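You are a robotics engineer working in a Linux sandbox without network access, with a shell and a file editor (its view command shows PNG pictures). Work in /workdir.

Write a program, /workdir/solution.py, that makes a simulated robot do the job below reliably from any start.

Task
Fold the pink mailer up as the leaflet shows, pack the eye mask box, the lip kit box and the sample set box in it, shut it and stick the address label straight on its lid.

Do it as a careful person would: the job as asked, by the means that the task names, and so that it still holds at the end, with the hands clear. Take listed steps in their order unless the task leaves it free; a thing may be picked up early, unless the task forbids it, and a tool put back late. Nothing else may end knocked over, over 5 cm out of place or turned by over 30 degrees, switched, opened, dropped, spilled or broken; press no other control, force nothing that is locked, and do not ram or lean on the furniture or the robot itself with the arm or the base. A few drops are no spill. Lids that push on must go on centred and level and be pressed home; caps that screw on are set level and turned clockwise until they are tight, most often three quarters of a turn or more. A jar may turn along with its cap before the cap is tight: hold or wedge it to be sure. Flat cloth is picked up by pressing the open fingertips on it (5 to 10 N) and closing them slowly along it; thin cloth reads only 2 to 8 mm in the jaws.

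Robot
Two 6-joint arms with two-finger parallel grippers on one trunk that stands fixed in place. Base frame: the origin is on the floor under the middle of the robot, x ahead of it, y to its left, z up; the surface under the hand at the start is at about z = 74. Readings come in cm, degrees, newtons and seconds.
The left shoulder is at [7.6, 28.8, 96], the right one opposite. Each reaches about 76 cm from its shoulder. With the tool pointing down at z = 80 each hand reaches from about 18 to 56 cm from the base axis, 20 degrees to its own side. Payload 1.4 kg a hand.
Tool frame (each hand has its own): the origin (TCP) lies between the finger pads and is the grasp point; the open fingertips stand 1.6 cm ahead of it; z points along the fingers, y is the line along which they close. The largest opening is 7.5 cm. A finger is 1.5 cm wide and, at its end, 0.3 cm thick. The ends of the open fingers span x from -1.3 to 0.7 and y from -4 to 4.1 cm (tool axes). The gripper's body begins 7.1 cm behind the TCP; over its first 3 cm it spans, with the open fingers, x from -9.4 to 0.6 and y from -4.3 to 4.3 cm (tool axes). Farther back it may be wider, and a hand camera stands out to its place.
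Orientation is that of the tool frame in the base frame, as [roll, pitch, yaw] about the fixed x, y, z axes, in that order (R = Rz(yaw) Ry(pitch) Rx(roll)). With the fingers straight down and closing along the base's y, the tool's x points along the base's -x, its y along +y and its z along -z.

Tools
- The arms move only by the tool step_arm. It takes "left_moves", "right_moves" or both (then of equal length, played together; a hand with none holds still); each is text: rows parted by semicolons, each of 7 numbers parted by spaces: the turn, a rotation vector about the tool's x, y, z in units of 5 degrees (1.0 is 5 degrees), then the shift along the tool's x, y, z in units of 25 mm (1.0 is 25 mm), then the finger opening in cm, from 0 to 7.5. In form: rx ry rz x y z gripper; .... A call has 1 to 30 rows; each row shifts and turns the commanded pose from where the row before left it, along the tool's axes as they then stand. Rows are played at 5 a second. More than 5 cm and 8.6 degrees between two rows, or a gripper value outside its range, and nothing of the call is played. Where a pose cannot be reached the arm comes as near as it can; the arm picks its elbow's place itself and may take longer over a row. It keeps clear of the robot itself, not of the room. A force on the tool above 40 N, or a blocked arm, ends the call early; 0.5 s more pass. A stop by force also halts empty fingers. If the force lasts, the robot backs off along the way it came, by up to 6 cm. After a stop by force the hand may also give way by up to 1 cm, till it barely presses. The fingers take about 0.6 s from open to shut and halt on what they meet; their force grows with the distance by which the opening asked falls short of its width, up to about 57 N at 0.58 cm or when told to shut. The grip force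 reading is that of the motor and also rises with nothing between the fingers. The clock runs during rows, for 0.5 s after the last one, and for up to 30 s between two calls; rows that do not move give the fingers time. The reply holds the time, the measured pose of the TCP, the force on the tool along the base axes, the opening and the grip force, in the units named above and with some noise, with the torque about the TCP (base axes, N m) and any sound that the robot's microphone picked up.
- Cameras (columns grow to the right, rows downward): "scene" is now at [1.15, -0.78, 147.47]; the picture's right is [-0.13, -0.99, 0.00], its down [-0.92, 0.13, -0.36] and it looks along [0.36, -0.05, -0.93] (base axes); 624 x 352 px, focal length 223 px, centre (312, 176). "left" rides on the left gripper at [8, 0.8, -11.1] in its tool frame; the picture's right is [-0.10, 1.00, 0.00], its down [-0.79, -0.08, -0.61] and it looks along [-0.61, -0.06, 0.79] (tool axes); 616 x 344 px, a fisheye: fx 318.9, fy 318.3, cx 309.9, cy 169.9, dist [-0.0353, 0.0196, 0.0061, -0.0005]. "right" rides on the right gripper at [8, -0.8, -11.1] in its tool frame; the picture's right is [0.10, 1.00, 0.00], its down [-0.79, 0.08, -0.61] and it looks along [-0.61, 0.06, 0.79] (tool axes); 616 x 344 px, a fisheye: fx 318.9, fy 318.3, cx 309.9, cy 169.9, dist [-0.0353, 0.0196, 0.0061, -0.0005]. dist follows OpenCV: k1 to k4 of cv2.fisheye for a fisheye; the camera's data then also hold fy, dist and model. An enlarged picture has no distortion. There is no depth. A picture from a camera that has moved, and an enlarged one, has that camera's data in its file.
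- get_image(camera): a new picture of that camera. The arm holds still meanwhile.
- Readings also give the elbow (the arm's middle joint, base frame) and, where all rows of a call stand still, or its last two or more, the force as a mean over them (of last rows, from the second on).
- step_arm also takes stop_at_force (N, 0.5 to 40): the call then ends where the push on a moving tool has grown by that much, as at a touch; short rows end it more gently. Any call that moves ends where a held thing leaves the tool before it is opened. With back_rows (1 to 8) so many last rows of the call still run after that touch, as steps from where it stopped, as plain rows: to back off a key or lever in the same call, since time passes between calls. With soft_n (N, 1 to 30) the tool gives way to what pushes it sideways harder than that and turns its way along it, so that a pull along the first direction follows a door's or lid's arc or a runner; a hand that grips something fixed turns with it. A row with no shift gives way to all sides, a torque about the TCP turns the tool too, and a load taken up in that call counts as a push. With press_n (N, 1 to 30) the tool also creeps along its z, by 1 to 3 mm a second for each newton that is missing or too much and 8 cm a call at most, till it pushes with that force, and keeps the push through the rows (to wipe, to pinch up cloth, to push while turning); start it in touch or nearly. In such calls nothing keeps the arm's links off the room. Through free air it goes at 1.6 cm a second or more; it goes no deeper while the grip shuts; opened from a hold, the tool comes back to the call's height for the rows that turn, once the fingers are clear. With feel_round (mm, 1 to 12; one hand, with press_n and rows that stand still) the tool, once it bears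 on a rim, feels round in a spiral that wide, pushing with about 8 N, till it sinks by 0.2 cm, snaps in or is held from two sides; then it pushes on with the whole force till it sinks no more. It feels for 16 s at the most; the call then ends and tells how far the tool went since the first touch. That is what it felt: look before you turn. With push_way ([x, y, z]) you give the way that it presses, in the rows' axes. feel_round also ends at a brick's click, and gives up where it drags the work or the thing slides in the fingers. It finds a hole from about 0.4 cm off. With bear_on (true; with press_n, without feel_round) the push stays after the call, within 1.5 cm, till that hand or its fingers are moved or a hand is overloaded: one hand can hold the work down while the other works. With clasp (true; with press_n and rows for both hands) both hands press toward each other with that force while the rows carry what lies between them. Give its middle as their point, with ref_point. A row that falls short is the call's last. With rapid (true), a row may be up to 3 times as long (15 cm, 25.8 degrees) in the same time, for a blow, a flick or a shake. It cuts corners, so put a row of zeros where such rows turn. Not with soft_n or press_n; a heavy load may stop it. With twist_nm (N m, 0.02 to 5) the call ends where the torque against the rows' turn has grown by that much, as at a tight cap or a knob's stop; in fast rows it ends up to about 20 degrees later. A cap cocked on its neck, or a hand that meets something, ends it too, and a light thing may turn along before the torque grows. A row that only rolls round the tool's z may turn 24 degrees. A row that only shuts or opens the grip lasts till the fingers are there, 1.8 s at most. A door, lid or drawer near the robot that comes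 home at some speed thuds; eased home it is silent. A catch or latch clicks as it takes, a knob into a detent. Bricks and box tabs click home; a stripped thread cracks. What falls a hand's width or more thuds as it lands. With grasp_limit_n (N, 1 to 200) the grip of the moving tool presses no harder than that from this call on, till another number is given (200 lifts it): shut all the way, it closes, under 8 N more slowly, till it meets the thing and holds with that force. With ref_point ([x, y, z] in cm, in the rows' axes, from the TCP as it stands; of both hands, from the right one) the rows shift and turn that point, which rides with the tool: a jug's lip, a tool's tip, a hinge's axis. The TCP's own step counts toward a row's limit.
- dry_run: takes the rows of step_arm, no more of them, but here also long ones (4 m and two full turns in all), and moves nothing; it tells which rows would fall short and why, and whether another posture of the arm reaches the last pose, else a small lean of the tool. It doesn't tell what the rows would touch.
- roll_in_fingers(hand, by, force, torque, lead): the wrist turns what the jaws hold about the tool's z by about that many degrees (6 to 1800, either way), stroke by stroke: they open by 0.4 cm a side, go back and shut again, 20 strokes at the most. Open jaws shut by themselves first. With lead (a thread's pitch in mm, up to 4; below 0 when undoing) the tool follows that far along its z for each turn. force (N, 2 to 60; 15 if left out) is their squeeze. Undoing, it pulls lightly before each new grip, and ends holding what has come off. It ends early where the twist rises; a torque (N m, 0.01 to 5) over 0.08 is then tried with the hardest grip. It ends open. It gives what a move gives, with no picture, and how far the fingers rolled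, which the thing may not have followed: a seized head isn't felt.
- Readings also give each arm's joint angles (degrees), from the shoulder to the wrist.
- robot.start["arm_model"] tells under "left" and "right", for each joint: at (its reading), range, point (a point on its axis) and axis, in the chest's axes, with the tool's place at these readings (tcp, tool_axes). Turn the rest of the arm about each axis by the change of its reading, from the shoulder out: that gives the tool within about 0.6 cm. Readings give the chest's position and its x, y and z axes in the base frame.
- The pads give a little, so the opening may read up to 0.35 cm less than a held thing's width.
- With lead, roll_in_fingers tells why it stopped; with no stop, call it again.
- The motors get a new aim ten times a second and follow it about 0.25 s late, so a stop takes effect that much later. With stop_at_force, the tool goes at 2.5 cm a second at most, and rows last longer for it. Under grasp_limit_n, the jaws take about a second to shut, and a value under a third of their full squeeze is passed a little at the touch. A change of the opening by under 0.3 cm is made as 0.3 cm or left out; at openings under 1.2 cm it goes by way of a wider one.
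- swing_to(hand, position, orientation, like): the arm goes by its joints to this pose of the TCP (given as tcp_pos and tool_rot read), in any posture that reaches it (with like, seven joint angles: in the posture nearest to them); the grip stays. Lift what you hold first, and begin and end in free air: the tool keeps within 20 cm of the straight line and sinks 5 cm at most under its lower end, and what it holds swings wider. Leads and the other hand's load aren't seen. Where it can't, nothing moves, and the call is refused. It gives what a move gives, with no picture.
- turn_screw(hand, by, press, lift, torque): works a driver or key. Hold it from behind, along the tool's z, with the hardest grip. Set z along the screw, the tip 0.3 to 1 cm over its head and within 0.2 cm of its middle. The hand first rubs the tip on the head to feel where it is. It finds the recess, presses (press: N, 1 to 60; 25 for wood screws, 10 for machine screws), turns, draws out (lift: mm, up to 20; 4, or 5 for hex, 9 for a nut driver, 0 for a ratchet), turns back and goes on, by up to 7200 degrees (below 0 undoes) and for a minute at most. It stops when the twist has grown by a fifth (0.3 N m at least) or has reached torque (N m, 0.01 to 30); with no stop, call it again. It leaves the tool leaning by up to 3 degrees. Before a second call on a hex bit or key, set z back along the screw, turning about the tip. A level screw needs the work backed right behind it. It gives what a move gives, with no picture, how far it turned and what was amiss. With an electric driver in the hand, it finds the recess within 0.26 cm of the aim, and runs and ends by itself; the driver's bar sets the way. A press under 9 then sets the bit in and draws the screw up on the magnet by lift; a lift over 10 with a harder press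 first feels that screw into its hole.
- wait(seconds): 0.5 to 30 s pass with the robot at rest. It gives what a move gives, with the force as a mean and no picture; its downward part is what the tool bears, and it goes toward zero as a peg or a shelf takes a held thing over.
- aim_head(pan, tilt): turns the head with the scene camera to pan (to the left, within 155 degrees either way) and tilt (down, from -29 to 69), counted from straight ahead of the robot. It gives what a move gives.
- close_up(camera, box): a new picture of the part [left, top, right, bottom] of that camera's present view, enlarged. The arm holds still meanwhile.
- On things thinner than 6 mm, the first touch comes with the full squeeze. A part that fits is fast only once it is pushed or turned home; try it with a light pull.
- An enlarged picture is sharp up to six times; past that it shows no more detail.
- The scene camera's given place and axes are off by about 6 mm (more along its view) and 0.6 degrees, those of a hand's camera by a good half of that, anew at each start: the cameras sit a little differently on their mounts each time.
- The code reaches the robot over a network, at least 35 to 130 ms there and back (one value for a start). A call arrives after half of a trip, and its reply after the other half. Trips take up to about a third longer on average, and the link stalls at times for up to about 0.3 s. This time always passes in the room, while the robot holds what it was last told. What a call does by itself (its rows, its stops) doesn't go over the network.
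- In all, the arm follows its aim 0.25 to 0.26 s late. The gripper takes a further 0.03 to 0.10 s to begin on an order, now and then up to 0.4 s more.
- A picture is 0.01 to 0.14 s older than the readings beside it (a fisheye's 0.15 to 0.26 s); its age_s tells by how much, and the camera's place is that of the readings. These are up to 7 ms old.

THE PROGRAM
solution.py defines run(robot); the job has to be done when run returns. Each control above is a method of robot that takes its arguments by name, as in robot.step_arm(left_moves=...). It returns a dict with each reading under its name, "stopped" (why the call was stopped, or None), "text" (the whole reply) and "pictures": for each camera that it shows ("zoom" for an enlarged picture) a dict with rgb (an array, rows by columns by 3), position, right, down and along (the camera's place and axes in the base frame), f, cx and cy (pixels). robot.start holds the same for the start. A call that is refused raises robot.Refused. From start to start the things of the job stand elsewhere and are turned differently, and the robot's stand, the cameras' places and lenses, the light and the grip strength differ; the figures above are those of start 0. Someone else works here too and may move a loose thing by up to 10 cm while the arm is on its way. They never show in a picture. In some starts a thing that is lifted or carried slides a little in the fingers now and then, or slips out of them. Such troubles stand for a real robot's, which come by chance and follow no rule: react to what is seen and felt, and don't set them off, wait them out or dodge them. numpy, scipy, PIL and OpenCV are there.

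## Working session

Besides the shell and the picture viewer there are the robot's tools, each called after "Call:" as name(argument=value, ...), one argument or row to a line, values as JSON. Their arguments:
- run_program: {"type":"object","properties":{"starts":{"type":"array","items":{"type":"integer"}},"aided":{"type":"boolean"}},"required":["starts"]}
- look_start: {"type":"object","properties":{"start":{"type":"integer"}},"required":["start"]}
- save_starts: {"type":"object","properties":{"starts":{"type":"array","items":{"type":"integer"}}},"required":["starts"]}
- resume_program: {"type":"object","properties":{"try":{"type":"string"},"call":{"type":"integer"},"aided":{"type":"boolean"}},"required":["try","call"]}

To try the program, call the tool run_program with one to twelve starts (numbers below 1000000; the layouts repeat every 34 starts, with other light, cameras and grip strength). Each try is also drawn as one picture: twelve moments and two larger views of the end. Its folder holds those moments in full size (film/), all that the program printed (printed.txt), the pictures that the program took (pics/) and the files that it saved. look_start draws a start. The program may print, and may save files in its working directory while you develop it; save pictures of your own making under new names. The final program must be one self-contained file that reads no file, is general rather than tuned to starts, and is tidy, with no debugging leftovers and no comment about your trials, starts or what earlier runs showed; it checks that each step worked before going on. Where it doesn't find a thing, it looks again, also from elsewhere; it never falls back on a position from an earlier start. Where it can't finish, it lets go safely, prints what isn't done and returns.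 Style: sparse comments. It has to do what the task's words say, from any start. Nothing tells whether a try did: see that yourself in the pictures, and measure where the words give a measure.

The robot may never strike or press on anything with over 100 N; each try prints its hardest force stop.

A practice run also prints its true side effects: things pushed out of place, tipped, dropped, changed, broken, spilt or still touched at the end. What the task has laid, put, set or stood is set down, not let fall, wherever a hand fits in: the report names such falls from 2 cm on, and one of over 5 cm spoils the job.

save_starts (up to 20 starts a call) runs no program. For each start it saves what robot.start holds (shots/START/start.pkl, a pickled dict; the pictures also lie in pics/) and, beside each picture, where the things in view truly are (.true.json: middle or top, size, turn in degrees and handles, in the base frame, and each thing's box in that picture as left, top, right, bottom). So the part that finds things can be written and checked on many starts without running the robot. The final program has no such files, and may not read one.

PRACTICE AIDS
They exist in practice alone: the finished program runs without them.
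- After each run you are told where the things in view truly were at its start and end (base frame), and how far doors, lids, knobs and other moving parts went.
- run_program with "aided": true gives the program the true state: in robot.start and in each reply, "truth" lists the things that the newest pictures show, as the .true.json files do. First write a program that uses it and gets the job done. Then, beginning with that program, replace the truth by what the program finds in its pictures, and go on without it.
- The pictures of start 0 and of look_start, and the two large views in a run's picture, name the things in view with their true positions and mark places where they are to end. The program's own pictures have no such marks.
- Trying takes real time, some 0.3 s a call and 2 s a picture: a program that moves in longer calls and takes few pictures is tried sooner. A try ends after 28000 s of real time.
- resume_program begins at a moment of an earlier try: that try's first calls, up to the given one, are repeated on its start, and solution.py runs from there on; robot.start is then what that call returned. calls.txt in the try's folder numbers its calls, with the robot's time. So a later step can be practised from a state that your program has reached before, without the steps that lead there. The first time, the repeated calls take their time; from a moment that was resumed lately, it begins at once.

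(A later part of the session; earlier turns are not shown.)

```bash
cd /workdir && cat src/c_view.py src/d_model.py src/e_fit.py
```

```text
class View:
    """A picture with its camera's corrected pose."""

    def __init__(self, pic, rig, arm=None):
        self.pic, self.rig, self.arm = pic, rig, arm
        self.rgb = cv2.GaussianBlur(pic["rgb"].astype(np.float32), (0, 0), 0.8) + 6
        self.light = np.log(self.rgb[..., 1])
        self.red = np.log(self.rgb[..., 0]) - self.light
        self.blue = np.log(self.rgb[..., 2]) - self.light
        self.size = V(*self.rgb.shape[1::-1])
        self.given = V(*pic["position"]), np.array([pic["right"], pic["down"], pic["along"]], float)
        self.arms = np.vstack([other.outline() for other in rig.arms.values() if other is not arm])
        if arm:
            self.q, self.opening = arm.q, arm.opening
            self.mount = (self.given[0] - arm.read_p) @ arm.read_R, self.given[1] @ arm.read_R
        self.place()

    def pose(self, error):
        if not self.arm:
            eye, axes = self.given
            return eye + error[:3] @ axes, turn(error[3:]).T @ axes
        p, R = self.arm.true_pose(self.q, error)
        return p + R @ (self.mount[0] + error[12:15]), self.mount[1] @ turn(error[15:]).T @ R.T

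    def place(self, error=None, slip=np.zeros(6)):
        """Set the camera's pose from the calibration and a small slip of this one picture."""
        if error is None:
            error = self.arm.error if self.arm else self.rig.head_error
        eye, axes = self.pose(error)
        self.eye, self.axes = eye + slip[:3], axes @ turn(slip[3:]).T

    def pose_jacobian(self, error):
        eye, axes = self.pose(error)
        moved = [self.pose(error + 0.1 * e) for e in np.eye(len(error))]
        return np.array([np.r_[p - eye, rotvec(a.T @ axes)] for p, a in moved]).T / 0.1

    def px(self, points):
        d, pic = (np.asarray(points, float) - self.eye) @ self.axes.T, self.pic
        if pic.get("model") == "fisheye":
            r = np.hypot(d[..., 0], d[..., 1]) + 1e-9
            t = np.arctan2(r, d[..., 2])
            scale = t * np.polyval(np.r_[pic["dist"][::-1], 1], t * t) / r
        else:
            scale = 1 / np.maximum(d[..., 2], 1e-3)
        return d[..., :2] * scale[..., None] * (pic["f"], pic.get("fy", pic["f"])) + (pic["cx"] - 0.5, pic["cy"] - 0.5)

    def rays(self, px):
        pic = self.pic
        d = (np.asarray(px, float) + 0.5 - (pic["cx"], pic["cy"])) / (pic["f"], pic.get("fy", pic["f"]))
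        depth = np.ones(d.shape[:-1])
        if pic.get("model") == "fisheye":
            r = t = np.linalg.norm(d, axis=-1) + 1e-9
            for _ in range(6):
                t = r / np.polyval(np.r_[pic["dist"][::-1], 1], t * t)
            depth = r / np.tan(t)
        return np.concatenate([d, depth[..., None]], -1) @ self.axes

    def on_level(self, px, z):
        rays = self.rays(px)
        return self.eye + rays * ((z - self.eye[2]) / np.minimum(rays[..., 2:], -1e-6))

    def sees(self, points, border=3):
        px = self.px(points)
        ahead = (points - self.eye) @ self.axes[2] > 2
        return ahead & (px > border).all(-1) & (px < self.size - 1 - border).all(-1)

    def hidden(self, points):
        """Which of the points lie behind an arm."""
        sight, out = points - self.eye, np.zeros(points.shape[:-1], bool)
        length = np.linalg.norm(sight, axis=-1)
        for sphere in self.arms:
            centre = sphere[:3] - self.eye
            along = np.clip(sight @ centre / length, 0, length)
            out |= centre @ centre - along * (2 * sight @ centre / length - along) < sphere[3] ** 2
        return out

    def sample(self, image, px):
        px = px.astype(np.float32)
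        return cv2.remap(image, px[..., 0], px[..., 1], cv2.INTER_LINEAR, borderMode=cv2.BORDER_REPLICATE)

    def gradient(self, points, normal):
        """How the picture's coordinate along each normal grows as the point moves."""
        return np.stack([((self.px(points + 0.01 * e) - self.px(points - 0.01 * e)) * normal).sum(-1) / 0.02
                         for e in np.eye(3)], -1)


# The blank in flat coordinates: u along the floor, v towards the lid, z up from the table.
CARD = 0.3
WALL = 6.3


def _panels():
    ear = [(8.98, 6.25), (14.1, 6.25), (14.42, 6.6), (14.42, 10.4), (12.0, 11.72), (8.98, 11.98)]
    wing = [(8.18, 12.4), (9.3, 12.7), (10.4, 13.35), (11.5, 14.35), (12.5, 15.7), (13.5, 17.3),
            (13.5, 21.25), (8.18, 23.0)]
    tuck = [(7.72, 23.64), (7.72, 27.3), (7.55, 28.1), (7.1, 28.75), (6.5, 29.17), (5.7, 29.32)]

    def flip(outline, a, b=1):
        return [(a * u, b * v) for u, v in outline]

    def both(outline):
        return outline + flip(outline, -1)[::-1]

    # name: parent, point on the crease, its axis, outline
    out = {"floor": (None, (0, 0), (1, 0), both([(9.33, -5.9), (9.33, 5.9)])),
           "front": ("floor", (0, -5.9), (-1, 0),
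                     both([(9.0, -5.9), (9.0, -12.12), (1.05, -12.12), (0.85, -11.5), (0.35, -11.1)])),
           "back": ("floor", (0, 5.9), (1, 0), both([(9.0, 5.9), (9.0, 12.19)])),
           "lid": ("back", (0, 12.19), (1, 0), both([(8.18, 12.19), (8.18, 23.64)])),
           "tuck": ("lid", (0, 23.64), (1, 0), both(tuck))}
    for side, k in (("R", 1), ("L", -1)):
        for name, parent, u, outline in (
                ("outer", "floor", 9.33, [(9.33, -6.0), (15.63, -6.0), (15.63, 6.0), (9.33, 6.0)]),
                ("top", "outer" + side, 15.63, [(15.63, -5.6), (16.31, -5.6), (16.31, 5.6), (15.63, 5.6)]),
                ("inner", "top" + side, 16.31, [(16.31, -5.6), (22.42, -5.3), (22.42, 5.3), (16.31, 5.6)]),
                ("earF", "front", 8.98, flip(ear, 1, -1)), ("earB", "back", 8.98, ear), ("wing", "lid", 8.18, wing)):
            out[name + side] = (parent, (u * k, 0), (0, -k), flip(outline, k))
    return out


PANELS = _panels()
NAMES = list(PANELS)
CORNERS = np.cumsum([0] + [len(panel[3]) for panel in PANELS.values()])


def _carries():
    """carries[i, j]: the crease of panel i moves panel j."""
    out = np.eye(len(NAMES), dtype=bool)
    for j, name in enumerate(NAMES[1:], 1):
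        out[:, j] |= out[:, NAMES.index(PANELS[name][0])]
    return out


def _layout():
    ids = np.full((1000, 1000), -1, np.int8)
    for i, name in enumerate(NAMES):
        mask = np.zeros(ids.shape, np.uint8)
        cv2.fillPoly(mask, [np.round((np.array(PANELS[name][3]) + (25, 15)) * 320).astype(np.int32)], 1, shift=4)
        ids[mask > 0] = i
    return ids


CARRIES = _carries()
LAYOUT = _layout()


def panel_at(uv):
    cell = np.clip(np.round((uv + (25, 15)) * 20), 0, 999).astype(int)
    return LAYOUT[cell[..., 1], cell[..., 0]]


def _edge_samples(step=0.6):
    """Rows of: panel, u, v, outward direction, the panel across the crease or -1."""
    rows = []
    for i, name in enumerate(NAMES):
        outline = np.array(PANELS[name][3])
        for a, b in zip(outline, np.roll(outline, -1, 0)):
            count = max(1, int(np.linalg.norm(b - a) / step))
            normal = unit([(b - a)[1], (a - b)[0]])
            for t in (np.arange(count) + 0.5) / count:
                p = a + (b - a) * t
                out = normal if panel_at(p - 0.15 * normal) == i else -normal
                other = int(panel_at(p + 0.12 * out))
                joined = other >= 0 and (PANELS[NAMES[other]][0] == name or PANELS[name][0] == NAMES[other])
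                rows.append((i, *p, *out, other if joined else -1))
    return np.array(rows)


EDGES = _edge_samples()


class Mailer:
    """Pose of the mailer's floor and the angles of its creases."""

    def __init__(self, R, t, angles=None):
        self.R, self.t = R, np.array(t, float)
        self.angles = {**dict.fromkeys(NAMES[1:], 0.0), **(angles or {})}
        frames = {"floor": (self.R, self.t)}
        self.pivots, self.axes = np.zeros((2, len(NAMES), 3))
        for i, name in enumerate(NAMES[1:], 1):
            parent, point, axis, _ = PANELS[name]
            pivot, Q = V(*point, CARD / 2), turn(V(*axis, 0) * self.angles[name])
            R, t = frames[parent]
            frames[name] = R @ Q, t + R @ (pivot - Q @ pivot)
            self.pivots[i], self.axes[i] = R @ pivot + t, R @ V(*axis, 0)
        self.Rs, self.ts = (np.array(part) for part in zip(*frames.values()))

    @classmethod
    def lying(cls, x, y, yaw, angles=None):
        return cls(rz(yaw), V(x, y, TABLE), angles)

    def __call__(self, u, v, z=0.0):
        return self.t + self.R @ V(u, v, z)

    def __getitem__(self, crease):
        return self.angles[crease]

    def local(self, points):
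        return (np.asarray(points) - self.t) @ self.R

    @property
    def yaw(self):
        return bearing(self.R[:, 0])

    @property
    def centre(self):
        """The middle of the back wall's crease, about which the blank balances."""
        return self(0, 5.9)

    def frame(self, panel):
        return self.Rs[NAMES.index(panel)]

    def bent(self, **angles):
        return Mailer(self.R, self.t, {**self.angles, **angles})

    def placed(self, centre, R):
        return Mailer(R, centre - 5.9 * R[:, 1], self.angles)

    def towards(self, other, share):
        """That share of the way to the other's pose and angles."""
        moved = self.placed(self.centre + share * (other.centre - self.centre), turn(share * rotvec(other.R @ self.R.T)) @ self.R)
        return moved.bent(**{name: a + share * (other[name] - a) for name, a in self.angles.items()})

    def rim(self):
        k = EDGES[::3, 0].astype(int)
        return np.einsum("nij,nj->ni", self.Rs[k, :, :2], EDGES[::3, 1:3]) + self.ts[k]

    def outlines(self):
        """The corners of all panels, panel after panel."""
        return np.vstack([np.array(PANELS[name][3]) @ R.T[:2] + t + CARD / 2 * R[:, 2] for name, R, t in zip(NAMES, self.Rs, self.ts)])

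    def on(self, panel, u, v, z=CARD / 2):
        i = NAMES.index(panel)
        return self.Rs[i] @ V(u, v, z) + self.ts[i]

    def blocks(self, *panels):
        out = []
        for name in panels or NAMES:
            outline = np.array(PANELS[name][3])
            low, high = outline.min(0), outline.max(0)
            out.append(Block(self.on(name, *(low + high) / 2), self.frame(name), V(*(high - low) / 2, CARD / 2)))
        return out

    def first_hit(self, eye, points, skip=None):
        """Along the rays from the eye through the points: the nearest panel and its range (1 at the point)."""
        start = np.einsum("kji,kj->ki", self.Rs, eye - self.ts)
        way = (points - eye) @ self.Rs
        reach = (CARD / 2 - start[:, None, 2]) / np.where(np.abs(way[..., 2]) < 1e-6, 1e-6, way[..., 2])
        hit = panel_at(start[:, None, :2] + reach[..., None] * way[..., :2]) == np.arange(len(NAMES))[:, None]
        if skip is not None:
            hit[skip, np.arange(len(points))] = False
        reach = np.where(hit & (reach > 0), reach, np.inf)
        best = reach.min(0)
        return np.where(np.isfinite(best), reach.argmin(0), -1), best


Matches = namedtuple("Matches", "panel points normal offset scale plain tried")


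def edge_matches(view, m, reach):
    """The model's visible edges and how far from them (px) the picture shows them, within reach (cm)."""
    k = EDGES[:, 0].astype(int)
    Rs, ts = m.Rs[k], m.ts[k]
    facing = np.sign(((view.eye - ts) * Rs[:, :, 2]).sum(1))
    points = np.einsum("nij,nj->ni", Rs, np.c_[EDGES[:, 1:3], CARD / 2 * (1 + facing)]) + ts
    outward = np.einsum("nij,nj->ni", Rs[:, :, :2], EDGES[:, 3:5])
    sight = points - view.eye
    dist = np.linalg.norm(sight, axis=1)
    across = np.cross(sight, np.cross(outward, Rs[:, :, 2]))
    across *= (np.sign((across * outward).sum(1)) / (np.linalg.norm(across, axis=1) + 1e-9))[:, None]
    ok = view.sees(points) & (np.abs((Rs[:, :, 2] * sight).sum(1)) > 0.12 * dist)
    ok &= m.first_hit(view.eye, points - 0.15 * outward, k)[1] > 1 - 0.25 / dist
    ok &= np.maximum(*[m.first_hit(view.eye, points + s * across, k)[0] for s in (0.35, 0.7)]) < 0
    if not ok.any():
        return None
    k, points, across, dist = k[ok], points[ok], across[ok], dist[ok]
    px = view.px(points)
    along = view.px(points + 0.1 * np.cross(outward, Rs[:, :, 2])[ok]) - px
    normal = along[:, ::-1] * (1, -1) / (np.linalg.norm(along, axis=1)[:, None] + 1e-9)
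    normal *= np.sign((normal * (view.px(points + 0.1 * across) - px)).sum(1))[:, None]
    scale = view.pic["f"] / dist
    span = np.clip(reach * scale, 2.5, 45)[:, None]
    steps = np.arange(-int(span.max()) - 6, int(span.max()) + 7)
    line = px[:, None] + steps[None, :, None] * normal[:, None]
    red, light = view.sample(view.red, line), view.sample(view.light, line)
    inside = (line > 0).all(2) & (line < view.size - 1).all(2)
    s = steps[4:-4]
    slope = red[:, 3:-5] - red[:, 5:-3]
    good = (red[:, :-8] - red[:, 8:] > 0.14) & (np.abs(light[:, :-8] - light[:, 8:]) < 0.45)
    good &= (np.abs(s) <= span) & inside[:, :-8] & inside[:, 8:]
    score = np.where(good, slope * np.exp(-0.5 * (s / span) ** 2), 0)
    row, j = np.arange(len(k)), np.clip(score.argmax(1), 1, len(s) - 2)
    a, b, c = slope[row, j - 1], slope[row, j], slope[row, j + 1]
    found = (score[row, j] > 0.03) & (b >= a) & (b >= c)
    offset = s[j] + np.clip(0.5 * (a - c) / np.minimum(a - 2 * b + c, -1e-6), -0.5, 0.5)
    plain = ~view.hidden(points)
    return Matches(k[found], points[found], normal[found], offset[found], scale[found], plain[found], plain.sum())


def fingertip(view, k):
    """Where a hand's camera shows the end of an open finger against the pink card, or None."""
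    p, R = view.arm.true_pose(view.q)
    x, y = np.round(view.px(p + R @ V(0.6, k * 3.9, 1.62))).astype(int) - 28
    patch = cv2.resize(view.rgb[y:y + 56, x:x + 56, 0], None, fx=4, fy=4, interpolation=cv2.INTER_CUBIC)
    finger, ground = np.percentile(patch[-24:], 15), np.median(patch[:40])
    if np.percentile(view.red[y:y + 20, x + 8:x + 48], 5) < 0.15:
        return None
    count, labels, stats, _ = cv2.connectedComponentsWithStats((patch < (finger + ground) / 2).astype(np.uint8))
    if count < 2 or ground < 1.7 * finger:
        return None
    rows, columns = np.nonzero(labels == 1 + stats[1:, cv2.CC_STAT_AREA].argmax())
    top = rows.min()
    end = columns[rows < top + 12]
    around = patch[max(0, top - 40):max(1, top - 12), max(0, end.min() - 24):end.max() + 24]
    if top < 30 or rows.max() < len(patch) - 1 or np.ptp(end) > 48 or around.min() < 0.8 * ground:
        return None
    return V(x, y) + (V(end.mean(), top) - 1.5) / 4


def calibrate_camera(arm, views):
    """Fit the hand camera's mount to the fingertips: the arm's errors and their information matrix."""
    info = np.diag(arm.SPREAD ** -2.0)
    seen = {k: [px for px in (fingertip(view, k) for view in views) if px is not None] for k in (-1, 1)}
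    seen = {k: np.median(px, 0) for k, px in seen.items() if px}
    if not seen:
        return arm.error, info

    def misses(error):
        views[0].place(error)
        p, R = arm.true_pose(views[0].q, error)
        return np.concatenate([views[0].px(p + R @ V(0.6, k * 3.9, 1.62)) - px for k, px in seen.items()])

    miss = misses(arm.error)
    J = np.stack([misses(arm.error + 0.1 * e) - miss for e in np.eye(len(info))], 1) / 0.1
    info = info + J.T @ J
    return arm.error - np.linalg.solve(info, J.T @ miss), info


Fit = namedtuple("Fit", "mailer share count spread")


def fit_mailer(views, start, shift=1.5, spin=4.0, free=None, priors=None, lift=0.0,
               reaches=(2.5, 1.8, 1.2, 0.8, 0.5, 0.35)):
    """Fit the mailer's pose and its free creases {name: spread} to the views.

    With priors {arm or None: (mean, information)}, the calibration of those cameras is fitted too.
    """
    free, priors = free or {}, priors or {}
    creases = [NAMES.index(name) for name in free]
    slips = [V(.1, .1, .1, .2, .2, .2) if view.arm else V(.03, .03, .03, .02, .02, .02) for view in views]
    spread = np.r_[shift, shift, 0.03 + lift, 0.1 + 4 * lift, 0.1 + 4 * lift, spin, list(free.values()), np.concatenate(slips)]
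    own, first, blocks = 6 + len(free), len(spread), {}
    for key, (mean, _) in priors.items():
        blocks[key], first = slice(first, first + len(mean)), first + len(mean)
    info, x = np.zeros((first, first)), np.zeros(first)
    info[:len(spread), :len(spread)] = np.diag(spread ** -2.0)
    for key, block in blocks.items():
        info[block, block] = priors[key][1]
    camera = [view.pose_jacobian(priors[view.arm][0]) if view.arm in priors else None for view in views]

    def state():
        for i, view in enumerate(views):
            error = priors[view.arm][0] + x[blocks[view.arm]] if view.arm in priors else None
            view.place(error, x[own + 6 * i:own + 6 * i + 6])
        angles = {name: start[name] + change for name, change in zip(free, x[6:])}
        return Mailer(turn(x[3:6]) @ start.R, start.t + x[:3], {**start.angles, **angles})

    for reach in reaches:
        m, rows, found = state(), [], []
        for i, view in enumerate(views):
            e = edge_matches(view, m, reach)
            if not e or not len(e.panel):
                continue
            g = view.gradient(e.points, e.normal)
            J = np.zeros((len(g), len(x)))
            J[:, :6] = np.c_[g, np.radians(np.cross(e.points - m.t, g))]
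            for j, c in enumerate(creases):
                J[:, 6 + j] = np.radians(np.cross(e.points - m.pivots[c], g) @ m.axes[c]) * CARRIES[c, e.panel]
            J[:, own + 6 * i:own + 6 * i + 6] = moved = -np.c_[g, np.radians(np.cross(e.points - view.eye, g))]
            if camera[i] is not None:
                J[:, blocks[view.arm]] = moved @ camera[i]
            rows.append(J)
            found.append((e.offset, e.scale, e.plain, [e.tried]))
        if not rows:
            return Fit(start, 0.0, 0, dict(free))
        J = np.vstack(rows)
        offset, scale, plain, tried = map(np.concatenate, zip(*found))
        step = np.zeros(len(x))
        for _ in range(6):
            weight = 1 / (1 + ((offset - J @ step) / np.maximum(0.35 * reach * scale, 1.2)) ** 2) ** 2
            weight /= 1.5 ** 2 + (0.12 * scale) ** 2
            H = J.T @ (J * weight[:, None]) + info
            step = np.linalg.solve(H, J.T @ (weight * offset) - info @ x)
        x += step
    m = state()
    for key, block in blocks.items():
        if key:
            key.error = priors[key][0] + x[block]
        else:
            views[0].rig.head_error = priors[key][0] + x[block]
    close = np.abs(offset - J @ step) < np.maximum(1.5, 0.15 * scale)
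    return Fit(m, (close & plain).sum() / max(tried.sum(), 20), int(close.sum()), dict(zip(free, np.sqrt(np.diag(np.linalg.inv(H)))[6:])))


class Plan:
    """The view warped onto a level plane, as seen from straight above."""

    def __init__(self, view, z, x_range, y_range, step):
        xs, ys = np.arange(*x_range, step), np.arange(*y_range, step)
        self.origin, self.step = V(xs[0], ys[0]), step
        self.points = np.stack([*np.meshgrid(xs, ys), np.full((len(ys), len(xs)), z)], -1)
        self.seen = view.sees(self.points, 1)
        px = view.px(self.points)
        self.red, self.blue, self.light = (view.sample(image, px) for image in (view.red, view.blue, view.light))

    def xy(self, cell):
        return self.origin + self.step * np.asarray(cell, float)


def table_colour(view):
    plan = Plan(view, TABLE, (25, 60), (-45, 30), 1.0)
    grey = plan.seen & (np.abs(plan.red) < 0.2) & (np.abs(plan.blue) < 0.25) & (plan.light > 4.2)
    return [np.median(image[grey]) for image in (plan.red, plan.blue, plan.light)]


def pinkness(view):
    """1 where the picture shows pink card, -1 where it shows something else and 0 where it is too dark to tell."""
    red, blue, light = table_colour(view)
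    pink = (view.red - red > 0.2) & (view.red - red < 0.9) & (view.blue - blue > -0.08)
    return np.where(pink, 1, np.where(view.light > light - 0.5, -1, 0)).astype(np.float32)


def find_blank(view):
    """Coarse pose of the flat blank and the share of it that shows pink."""
    plan = Plan(view, TABLE + CARD, (-10, 100), (-65, 70), 0.5)
    evidence = view.sample(pinkness(view), view.px(plan.points)) * plan.seen
    grid = np.stack(np.meshgrid(*[np.arange(-31, 31.1, 0.5)] * 2), -1)
    best = (-np.inf,)
    for yaw in range(-180, 180, 3):
        shape = (panel_at(grid @ rz(yaw)[:2, :2]) >= 0).astype(np.float32)
        _, score, _, cell = cv2.minMaxLoc(cv2.matchTemplate(evidence, shape, cv2.TM_CCORR))
        best = max(best, (score / shape.sum(), *(plan.xy(cell) + 31), yaw))
    return Mailer.lying(*best[1:]), best[0]


class Silhouette:
    """Rates a mailer by the pink that it covers (cm2) and by the corrugated cut edges that it runs along (cm)."""

    def __init__(self, view, m):
        self.view, depth = view, np.linalg.norm(m.centre - view.eye)
        evidence = cv2.resize(pinkness(view), None, fx=0.5, fy=0.5, interpolation=cv2.INTER_AREA)
        rays = view.rays(np.stack(np.meshgrid(*[np.arange(0, n, 8) + 4 for n in view.size]), -1))
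        behind = cv2.resize(np.uint8(view.hidden(view.eye + 1.2 * depth * rays)), evidence.shape[::-1])
        self.evidence = np.where((behind > 0) & (evidence < 0), 0, evidence) * (2 * depth / view.pic["f"]) ** 2
        grey, kernel = np.log(view.pic["rgb"].mean(-1, dtype=np.float32) + 20), np.ones((5, 5), np.uint8)
        dashes = [cv2.dilate(cv2.morphologyEx(grey, op, kernel), kernel[:3, :3]) for op in (cv2.MORPH_TOPHAT, cv2.MORPH_BLACKHAT)]
        self.dashes = cv2.GaussianBlur(np.clip(np.minimum(*dashes) / 0.15 - 0.4, 0, 1), (0, 0), 1.2)

    def cover(self, outlines):
        mask = np.zeros(self.evidence.shape, np.uint8)
        for outline in np.split(np.round(4 * self.view.px(outlines)).astype(np.int32), CORNERS[1:-1]):
            cv2.fillPoly(mask, [outline], 1, shift=3)
        return self.evidence[mask > 0].sum()

    def cuts(self, m, crease):
        edges = EDGES[(EDGES[:, 5] < 0) & CARRIES[NAMES.index(crease), EDGES[:, 0].astype(int)]]
        k, eye = edges[:, 0].astype(int), self.view.eye
        points = np.einsum("nij,nj->ni", m.Rs[k], np.c_[edges[:, 1:3], np.full(len(k), CARD / 2)]) + m.ts[k]
        facing = (np.einsum("nij,nj->ni", m.Rs[k, :, :2], edges[:, 3:5]) * (eye - points)).sum(1) > 15
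        shown = facing & self.view.sees(points) & (m.first_hit(eye, points, k)[1] > 0.995)
        return 0.6 * self.view.sample(self.dashes, self.view.px(points)[None])[0] @ shown

    def best_angle(self, m, crease, spread):
        """The mailer with that crease at its likeliest angle."""
        def score(change):
            bent = m.bent(**{crease: m[crease] + change})
            return 0.3 * self.cover(bent.outlines()) + 2 * self.cuts(bent, crease) - 0.4 * (change / spread) ** 2

        return m.bent(**{crease: m[crease] + max(np.linspace(-3.5, 3.5, 29) * spread, key=score)})

    def best_place(self, m):
        """The mailer shifted and turned on the table till it covers the pink best."""
        corners, x = m.outlines() - m.centre, np.zeros(3)
        for step, count in ((3.5, 3), (1.6, 2), (0.7, 2)):
            x = max(x + step * np.mgrid[[slice(-count, count + 1)] * 3].reshape(3, -1).T * (1, 1, 3.5),
                    key=lambda x: self.cover(m.centre + V(*x[:2], 0) + corners @ rz(x[2]).T))
        return m.placed(m.centre + V(*x[:2], 0), rz(x[2]) @ m.R)


def fit_creases(views, m, shift, spin, free, lift):
    """Fit the mailer, and again from where a scan in the first view puts its looser creases."""
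    fit = fit_mailer(views, m, shift, spin, free, lift=lift)
    loose = [name for name in NAMES if free.get(name, 0) >= 4]
    if not loose:
        return fit
    silhouette, m = Silhouette(views[0], m), Mailer(fit.mailer.R, fit.mailer.t, m.angles)
    for name in loose:
        m = silhouette.best_angle(m, name, free[name])
    return fit_mailer(views, m, shift, spin, {name: min(spread, 3) for name, spread in free.items()}, lift=lift, reaches=(1.2, 0.8, 0.5, 0.35))
```

```bash
cd /workdir && cat src/g_ashove.py src/g_cartons.py; cat dev/env.py dev/q.py dev/lg.sh dev/sub.py
```

```text
def apart(thing, other, spread=14.0):
    """How far apart two places of a thing are, counting its turn at the distance spread from its centre."""
    swing = np.radians(np.linalg.norm(rotvec(thing.R @ other.R.T)))
    return np.hypot(np.linalg.norm(thing.centre - other.centre), spread * swing)


def on_table(job, point, margin):
    return (np.abs(point - job.table.centre) < job.table.half - margin)[:2].all()


def finger_way(arm, points, blocks):
    """Poses of the closed fingertips along the points, or None where the arm cannot go there."""
    for tilt in (16, 26, 4):
        way = [at(p, ori(bearing(p - arm.points[0]), tilt), 0) for p in points]
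        if arm.rate([way[0].moved(3 * Z), *way, way[-1].moved(3 * Z)], blocks, floor=1.0) > 1.0:
            return way
    return None


def shove(job, thing, goal, contacts, rim, spread, blocks):
    """One push with a fingertip that brings a thing nearer to the goal; returns the place it should then have.

    contacts are points on its sides with their outward normals; spread is the mean lever of its friction.
    """
    start, options = Block(thing.centre, thing.R, None), []
    margin = min(1.5, distance(blocks, rim).min() - 0.2)
    for point, normal in contacts:
        spin = np.cross(normal, point - start.centre) / spread ** 2
        step = 2 / np.linalg.norm(np.cross(spin, point - start.centre) - normal)
        place, Q, tips = start, np.eye(3), [point + 2.2 * normal, point + 0.4 * normal]
        while len(tips) < 14 and distance(blocks, np.array(tips)).min() > 1.5:
            place = Block(place.centre - step * Q @ normal, turn(np.degrees(step * spin)) @ place.R, None)
            Q = place.R @ start.R.T
            tips = tips + [place.centre + Q @ (tips[1] - start.centre)]
            if distance(blocks, place.centre + (rim - start.centre) @ Q.T).min() < margin:
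                break
            if on_table(job, place.centre, 8) and all(on_table(job, p, 1.5) for p in tips):
                options.append((apart(place, goal, spread), tips, place))
    for cost, tips, place in sorted(options, key=lambda option: option[0]):
        if cost > apart(start, goal, spread) - 0.4:
            break
        for arm in sorted((job.left, job.right), key=lambda arm: -arm.side * tips[-1][1]):
            way = finger_way(arm, tips[::-1], blocks)
            if way:
                way, press = way[::-1], -4 * Z * (tips[0][2] < TABLE + 0.5)
                print("   shove", arm.name, tips[0], tips[-1], place.centre, round(bearing(place.R[:, 0])))  #D
                job.rig.go(arm, way[0].moved(4 * Z).freely(), way[0].moved(Z))
                job.rig.go(arm, *[pose.pushing(press) for pose in way], speed=1.2)
                job.rig.go(arm, way[-1].moved(0.5 * (way[-2].p - way[-1].p) + Z), way[-2].moved(5 * Z), arm.rest)
                return place
    return None


def locate_carton(job, name):
    job.cartons[name] = job.find(name, lambda view: find_carton(view, name, job.table), V(44, -27, TABLE), 48, 0.7)


def carton_way(job, carton, goal, vias=(), cant=np.eye(3)):
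    """Poses from over a carton, by its grasp and the via points, to its goal; None where the arm cannot do it."""
    arm, opening = job.right, min(carton.size[1] + 2.2, 7.5)
    blocks = job.wall + job.m.blocks("lid", "tuck", "wingR", "outerR", "front")
    start, end = (c.points((0, 0, -1)) + 0.35 * Z for c in (carton, goal))
    stops = [start + 2.8 * Z, *(vias or [end + 2.8 * Z])]
    best = (0.0, None)
    for along, lean in [(along, lean) for along in (0, -2, 2) for lean in (15, 25, 5, 35, -8, 42, -20)]:
        def grasp(point, heading, grip=0, cant=np.eye(3)):
            return at(point + along * rz(heading)[:, 0], cant @ ori(heading, lean), grip)

        for heading in carton.yaw + V(0, 180):
            first = grasp(start, heading, opening)
            begin = [first.back(4.5).moved(1.5 * Z), first]
            if arm.rate(begin) < 0:
                continue
            for change in wrap(goal.yaw - heading, 180) + V(0, 180, -180):
                way = begin + [grasp(stops[0] + t * (stops[1] - stops[0]), heading + t * change) for t in np.linspace(0, 1, 6)]
                way += [grasp(point, heading + change, 0, cant) for point in (*stops[2:], end)]
                room = min(arm.rate(way, blocks), 2.0) - abs(change) / 600 - abs(along) / 5
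                best = max(best, (room + 0.7 if room > -0.5 and arm.rate(way) > 0.3 else 0, way), key=lambda option: option[0])
        if best[0] > 2.2:
            break
    return best[1]


def rake_carton(job, carton):
    """Drag a carton that cannot be grasped towards the middle of the arm's reach, with the fingertips behind or on it."""
    arm, out = job.right, unit((carton.centre - V(42, -32, 0)) * (1, 1, 0))
    behind = carton.points((0, 0, -1)) + (((carton.rim() - carton.centre) @ out).max() + 2.3) * out + 0.4 * Z
    for short, tilt in [(short, tilt) for short in range(9) for tilt in (42, 16, -12)]:
        pose = at(behind - short * out, ori(bearing(behind - arm.points[0]), tilt), 3.5)
        way = [pose.moved(3.5 * Z), pose, pose.moved(-9 * out), pose.moved(-8 * out + 6 * Z)]
        if arm.rate(way, job.wall) > 0.5:
            job.rig.go(arm, way[0].freely(), *way[1:], speed=1.5)
            return


def move_carton(job, name, goal, *route):
    """Set a carton down at its goal; False if it has to be looked for again."""
    rig, arm, carton = job.rig, job.right, job.cartons[name]
    for _ in range(3):
        way = carton_way(job, carton, goal, *route)
        if not way:
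            print("   RAKE", carton)  #D
            rake_carton(job, carton)
            return False
        rig.go(arm, way[0].freely(), way[0], way[0])
        found, share = refit_carton(rig.hand_view(arm), carton)
        print("   carton", carton.centre, round(carton.yaw), found.centre, round(found.yaw), round(share, 2))  #D
        if share < 0.5:
            return False
        moved = np.linalg.norm(found.centre - carton.centre) > 2 or abs(wrap(found.yaw - carton.yaw, 180)) > 12
        job.cartons[name] = carton = found
        if not moved:
            break
    way = carton_way(job, carton, goal, *route)
    if moved or not way:
        return False

    def held():
        print("   held", arm.opening, carton.size[1], rig.reply["right_gripper_force"])  #D
        return abs(arm.opening - carton.size[1] + 0.1) < 0.6

    rig.go(arm, way[1].moved(2.8 * Z), way[1], speed=1.5)
    rig.go(arm, *[way[1].opened(0)] * 6, grasp_limit_n=12)
    for part in (way[2:-1], [way[-1].moved(0.5 * Z)]):
        if not held():
            rig.grip(arm, min(arm.opening + 1.2, 7.5))
            return False
        rig.go(arm, *part, speed=2)
    rest, free = way[-1].moved(-0.15 * Z), carton.size[1] + 1.2
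    rig.go(arm, rest, speed=0.4)
    arrived = held()
    rig.go(arm, *[rest.opened(free)] * 3, way[-2].opened(free).back(0 if route else 3), grasp_limit_n=200)
    job.cartons[name] = goal
    return arrived


def parking_place(job, carton, limit):
    """A free spot on the table to the right of the limit, or None."""
    low = job.table.centre - job.table.half
    others = [other.block for other in job.cartons.values() if other.name != carton.name] + job.m.blocks()
    for y in np.arange(limit - carton.size[1] / 2 - 1, low[1] + 3.5, -1.5):
        for x in np.arange(max(low[0] + 6, 30), 57):
            spot = Carton(carton.name, V(x, y, TABLE + carton.size[2] / 2), 0.0)
            if distance(others, spot.rim()).min() > 2.5 and np.hypot(x - 6, y + 30) < 52:
                return spot
    return None


def clear_cartons(job):
    """Put the cartons that lie where the blank will be folded aside."""
    limit = min(job.left_y - 25, job.shift[1] - (29 if abs(wrap(job.m.yaw + 100)) < 50 else 33))
    for name in sorted(job.cartons, key=lambda name: job.cartons[name].centre[1]):
        for _ in range(4):
            carton = job.cartons[name]
            spot = carton.rim()[:, 1].max() > limit + 0.5 and parking_place(job, carton, limit)
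            if not spot or move_carton(job, name, spot):
                break
            job.park(job.right)
            locate_carton(job, name)


def in_mailer(job, carton):
    """Whether a carton that was found as if it stood on the table is in the mailer, where it shows farther back."""
    u, v, _ = job.m.local(carton.centre)
    return abs(u) < 9 and -6 < v < 8


def pack(job):
    """Stack the cartons in the middle of the mailer, the largest first."""
    rig, level = job.rig, TABLE + CARD
    for name, (size, *_) in Carton.KINDS.items():
        for _ in range(6):
            job.park(job.right)
            job.look(dict(lid=2, wingL=4, wingR=6, tuck=2))
            locate_carton(job, name)
            m = job.m
            if in_mailer(job, job.cartons[name]):
                break
            goal = Carton(name, V(*m(0, 0.3)[:2], level + size[2] / 2 + 0.3), m.yaw)
            if move_carton(job, name, goal, [m(23, -2, 3.5), m(18, -1, 9), m(0, -0.2, 9)], turn(6 * m.R[:, 0])):
                rig.go(job.right, job.right.goal.moved(2 * Z - 5 * m.R[:, 1]))
                break
        else:
            raise Failed(f"the {name} could not be packed")
        del job.cartons[name]
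        level += size[2]
    job.park(job.right)
    job.look(dict(lid=2, wingL=4, wingR=6, tuck=2))
    view = rig.scene_view(V(44, -20, TABLE), 48)
    for name in Carton.KINDS:
        carton, share = find_carton(view, name, job.table)
        print("   left over", name, round(share, 2), job.m.local(carton.centre))  #D
        if share > 0.8 and not in_mailer(job, carton):
            raise Failed(f"the {name} is not in the mailer")


import glob
for f in sorted(glob.glob('/workdir/src/[a-y]_*.py')): exec(compile(open(f).read(),f,'exec'))
exec(open('/workdir/dev/dbg.py').read())
def fresh(s=21): return Job(Fake(pickle.load(open(f'/workdir/shots/{s}/start.pkl','rb'))))
def picfile(run,n):
    calls=[int(l.split()[0]) for l in open(f'/workdir/runs/{run}/calls.txt') if l.split()[-1] in('get_image','close_up')]
    fs=[f for f in sorted(glob.glob(f'/workdir/runs/{run}/pics/*.png')) if '/000_' not in f]
    return dict(zip(calls[::-1],fs[::-1]))[n]
def pic(run,n):
    f=picfile(run,n); d=json.load(open(f[:-4]+'.json')); d['rgb']=cv2.imread(f)[:,:,::-1].copy(); return d
# usage: q.py cols scale run:call run:fNNN ...  -> m1.png
import sys,os
sys.argv, a = sys.argv[:1], sys.argv[1:]
exec(open('/workdir/dev/env.py').read())
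fs=[]; run=None
for t in a[2:]:
    if ':' in t: run,t=t.split(':'); run=run.replace('_','_start') if 'start' not in run else run
    fs.append(f"runs/{run}/fit{int(t[1:]):03d}.jpg" if t[0]=='f' else picfile(run,int(t)))
os.system(f"cd /workdir; python dev/mont.py m1.png {a[0]} {a[1]} "+" ".join(fs))
#!/bin/bash
# compact log: lg.sh run [from] [to]
P=1 W=400 /workdir/dev/log.sh "$@" | sed -E 's/ moved \[[^]]*\] -?[0-9]+ share [0-9./]+//; s/ lid=-?[0-9]+\/-?[0-9]+//; s/wing[LR]=-[0-9.]+ ?//g; s/z0.[01] tilt0//; s/ +/ /g; s/; the commanded pose.*//' | grep -v "^SAVED" | cut -c1-${W:-170}
def sub(f,a,b,n=1):
    f='/workdir/src/'+[x for x in __import__('os').listdir('/workdir/src') if x.startswith(f)][0]
    s=open(f).read(); assert s.count(a)>=1,(f,a); open(f,'w').write(s.replace(a,b) if n==0 else s.replace(a,b,n))
def fn(f,name,text,kind="def "):
    """replace a top-level def"""
    import re,os
    f='/workdir/src/'+[x for x in os.listdir('/workdir/src') if x.startswith(f)][0]
    s=open(f).read(); a=re.search(r'^'+kind+name+r'\b',s,re.M).start(); m=re.search(r'\n\n\n',s[a:]); b=a+m.end() if m else len(s)
    open(f,'w').write(s[:a]+(text.strip('\n')+'\n\n\n' if text.strip() else '')+s[b:])
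```

```bash
cd /workdir && for r in 091 092 093; do echo == $r; grep -hE "both ears|light|squeeze|grip" runs/${r}_start12/log.txt | cut -c1-110 | head -40; done
```

```text
== 091
   both ears 0.28
   SPY 109 light tip [9.06 1.38 2.4 ] goal [8.92 1.19 2.49] open 0.28 M=([43.4,0.4,74.1],-99.0,0) back=77.6 ea
== 092
light 0.25 200 116 [ 9.08 -0.11  1.46] 0.28 4.0
light 0.26 200 119 [ 9.1  -0.08  1.45] 0.36 0.0
light 0.28 200 122 [8.97 0.05 1.49] 0.32 0.0
light 0.25 200 125 [8.97 0.05 1.49] 0.28 2.3
light 0.25 4 128 [8.95 0.03 1.49] 0.32 0.0
light 0.25 4 131 [8.96 0.03 1.49] 0.28 2.3
light 0 4 134 [8.97 0.03 1.49] 0.28 5.6
light 0 4 137 [8.89 0.14 1.56] 0.26 7.4
light 0 4 140 [8.86 0.12 1.56] 0.22 18.0
light 0 2 143 [8.84 0.18 1.57] 0.22 24.7
light 0 2 146 [8.9  0.22 1.53] 0.28 5.5
light 0 1 149 [8.91 0.24 1.54] 0.28 4.8
light 0 1 152 [8.91 0.22 1.55] 0.28 4.5
== 093
   both ears 0.28 4.9
   SPY 109 light tip [8.99 1.13 2.42] goal [8.98 1.04 2.54] open 0.28 M=([43.4,0.4,74.2],-99.0,0) back=77.4 ea
   both ears 0.26 17.4
   both ears 0.24 19.4
   both ears 0.24 22.6
   both ears 0.24 23.7
   both ears 0.22 23.8
   both ears 0.22 25.1
   SPY 141 light tip [8.97 0.83 2.48] goal [8.84 0.95 2.62] open 1.52 M=([43.0,0.7,74.1],-97.0,0) back=77.5 ea
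   both ears 0.24 23.3
   both ears 0.24 23.6
   both ears 0.24 23.0
   both ears 0.24 23.3
   both ears 0.24 23.5
   both ears 0.28 4.7
   SPY 184 light tip [9.15 0.59 2.47] goal [9.07 0.51 2.79] open 0.28 M=([43.7,1.6,74.2],-97.0,1) back=77.1 ea
   both ears 0.28 5.1
   SPY 211 light tip [9.22 0.27 2.76] goal [9.05 0.48 3.19] open 0.28 M=([44.3,1.1,74.4],-97.0,2) back=74.1 ea
   both ears 0.24 21.7
   both ears 0.24 24.2
   both ears 0.28 4.9
   SPY 243 light tip [8.88 0.21 2.96] goal [8.94 0.28 3.03] open 0.28 M=([44.9,1.4,74.5],-97.0,3) back=75.4 ea
```

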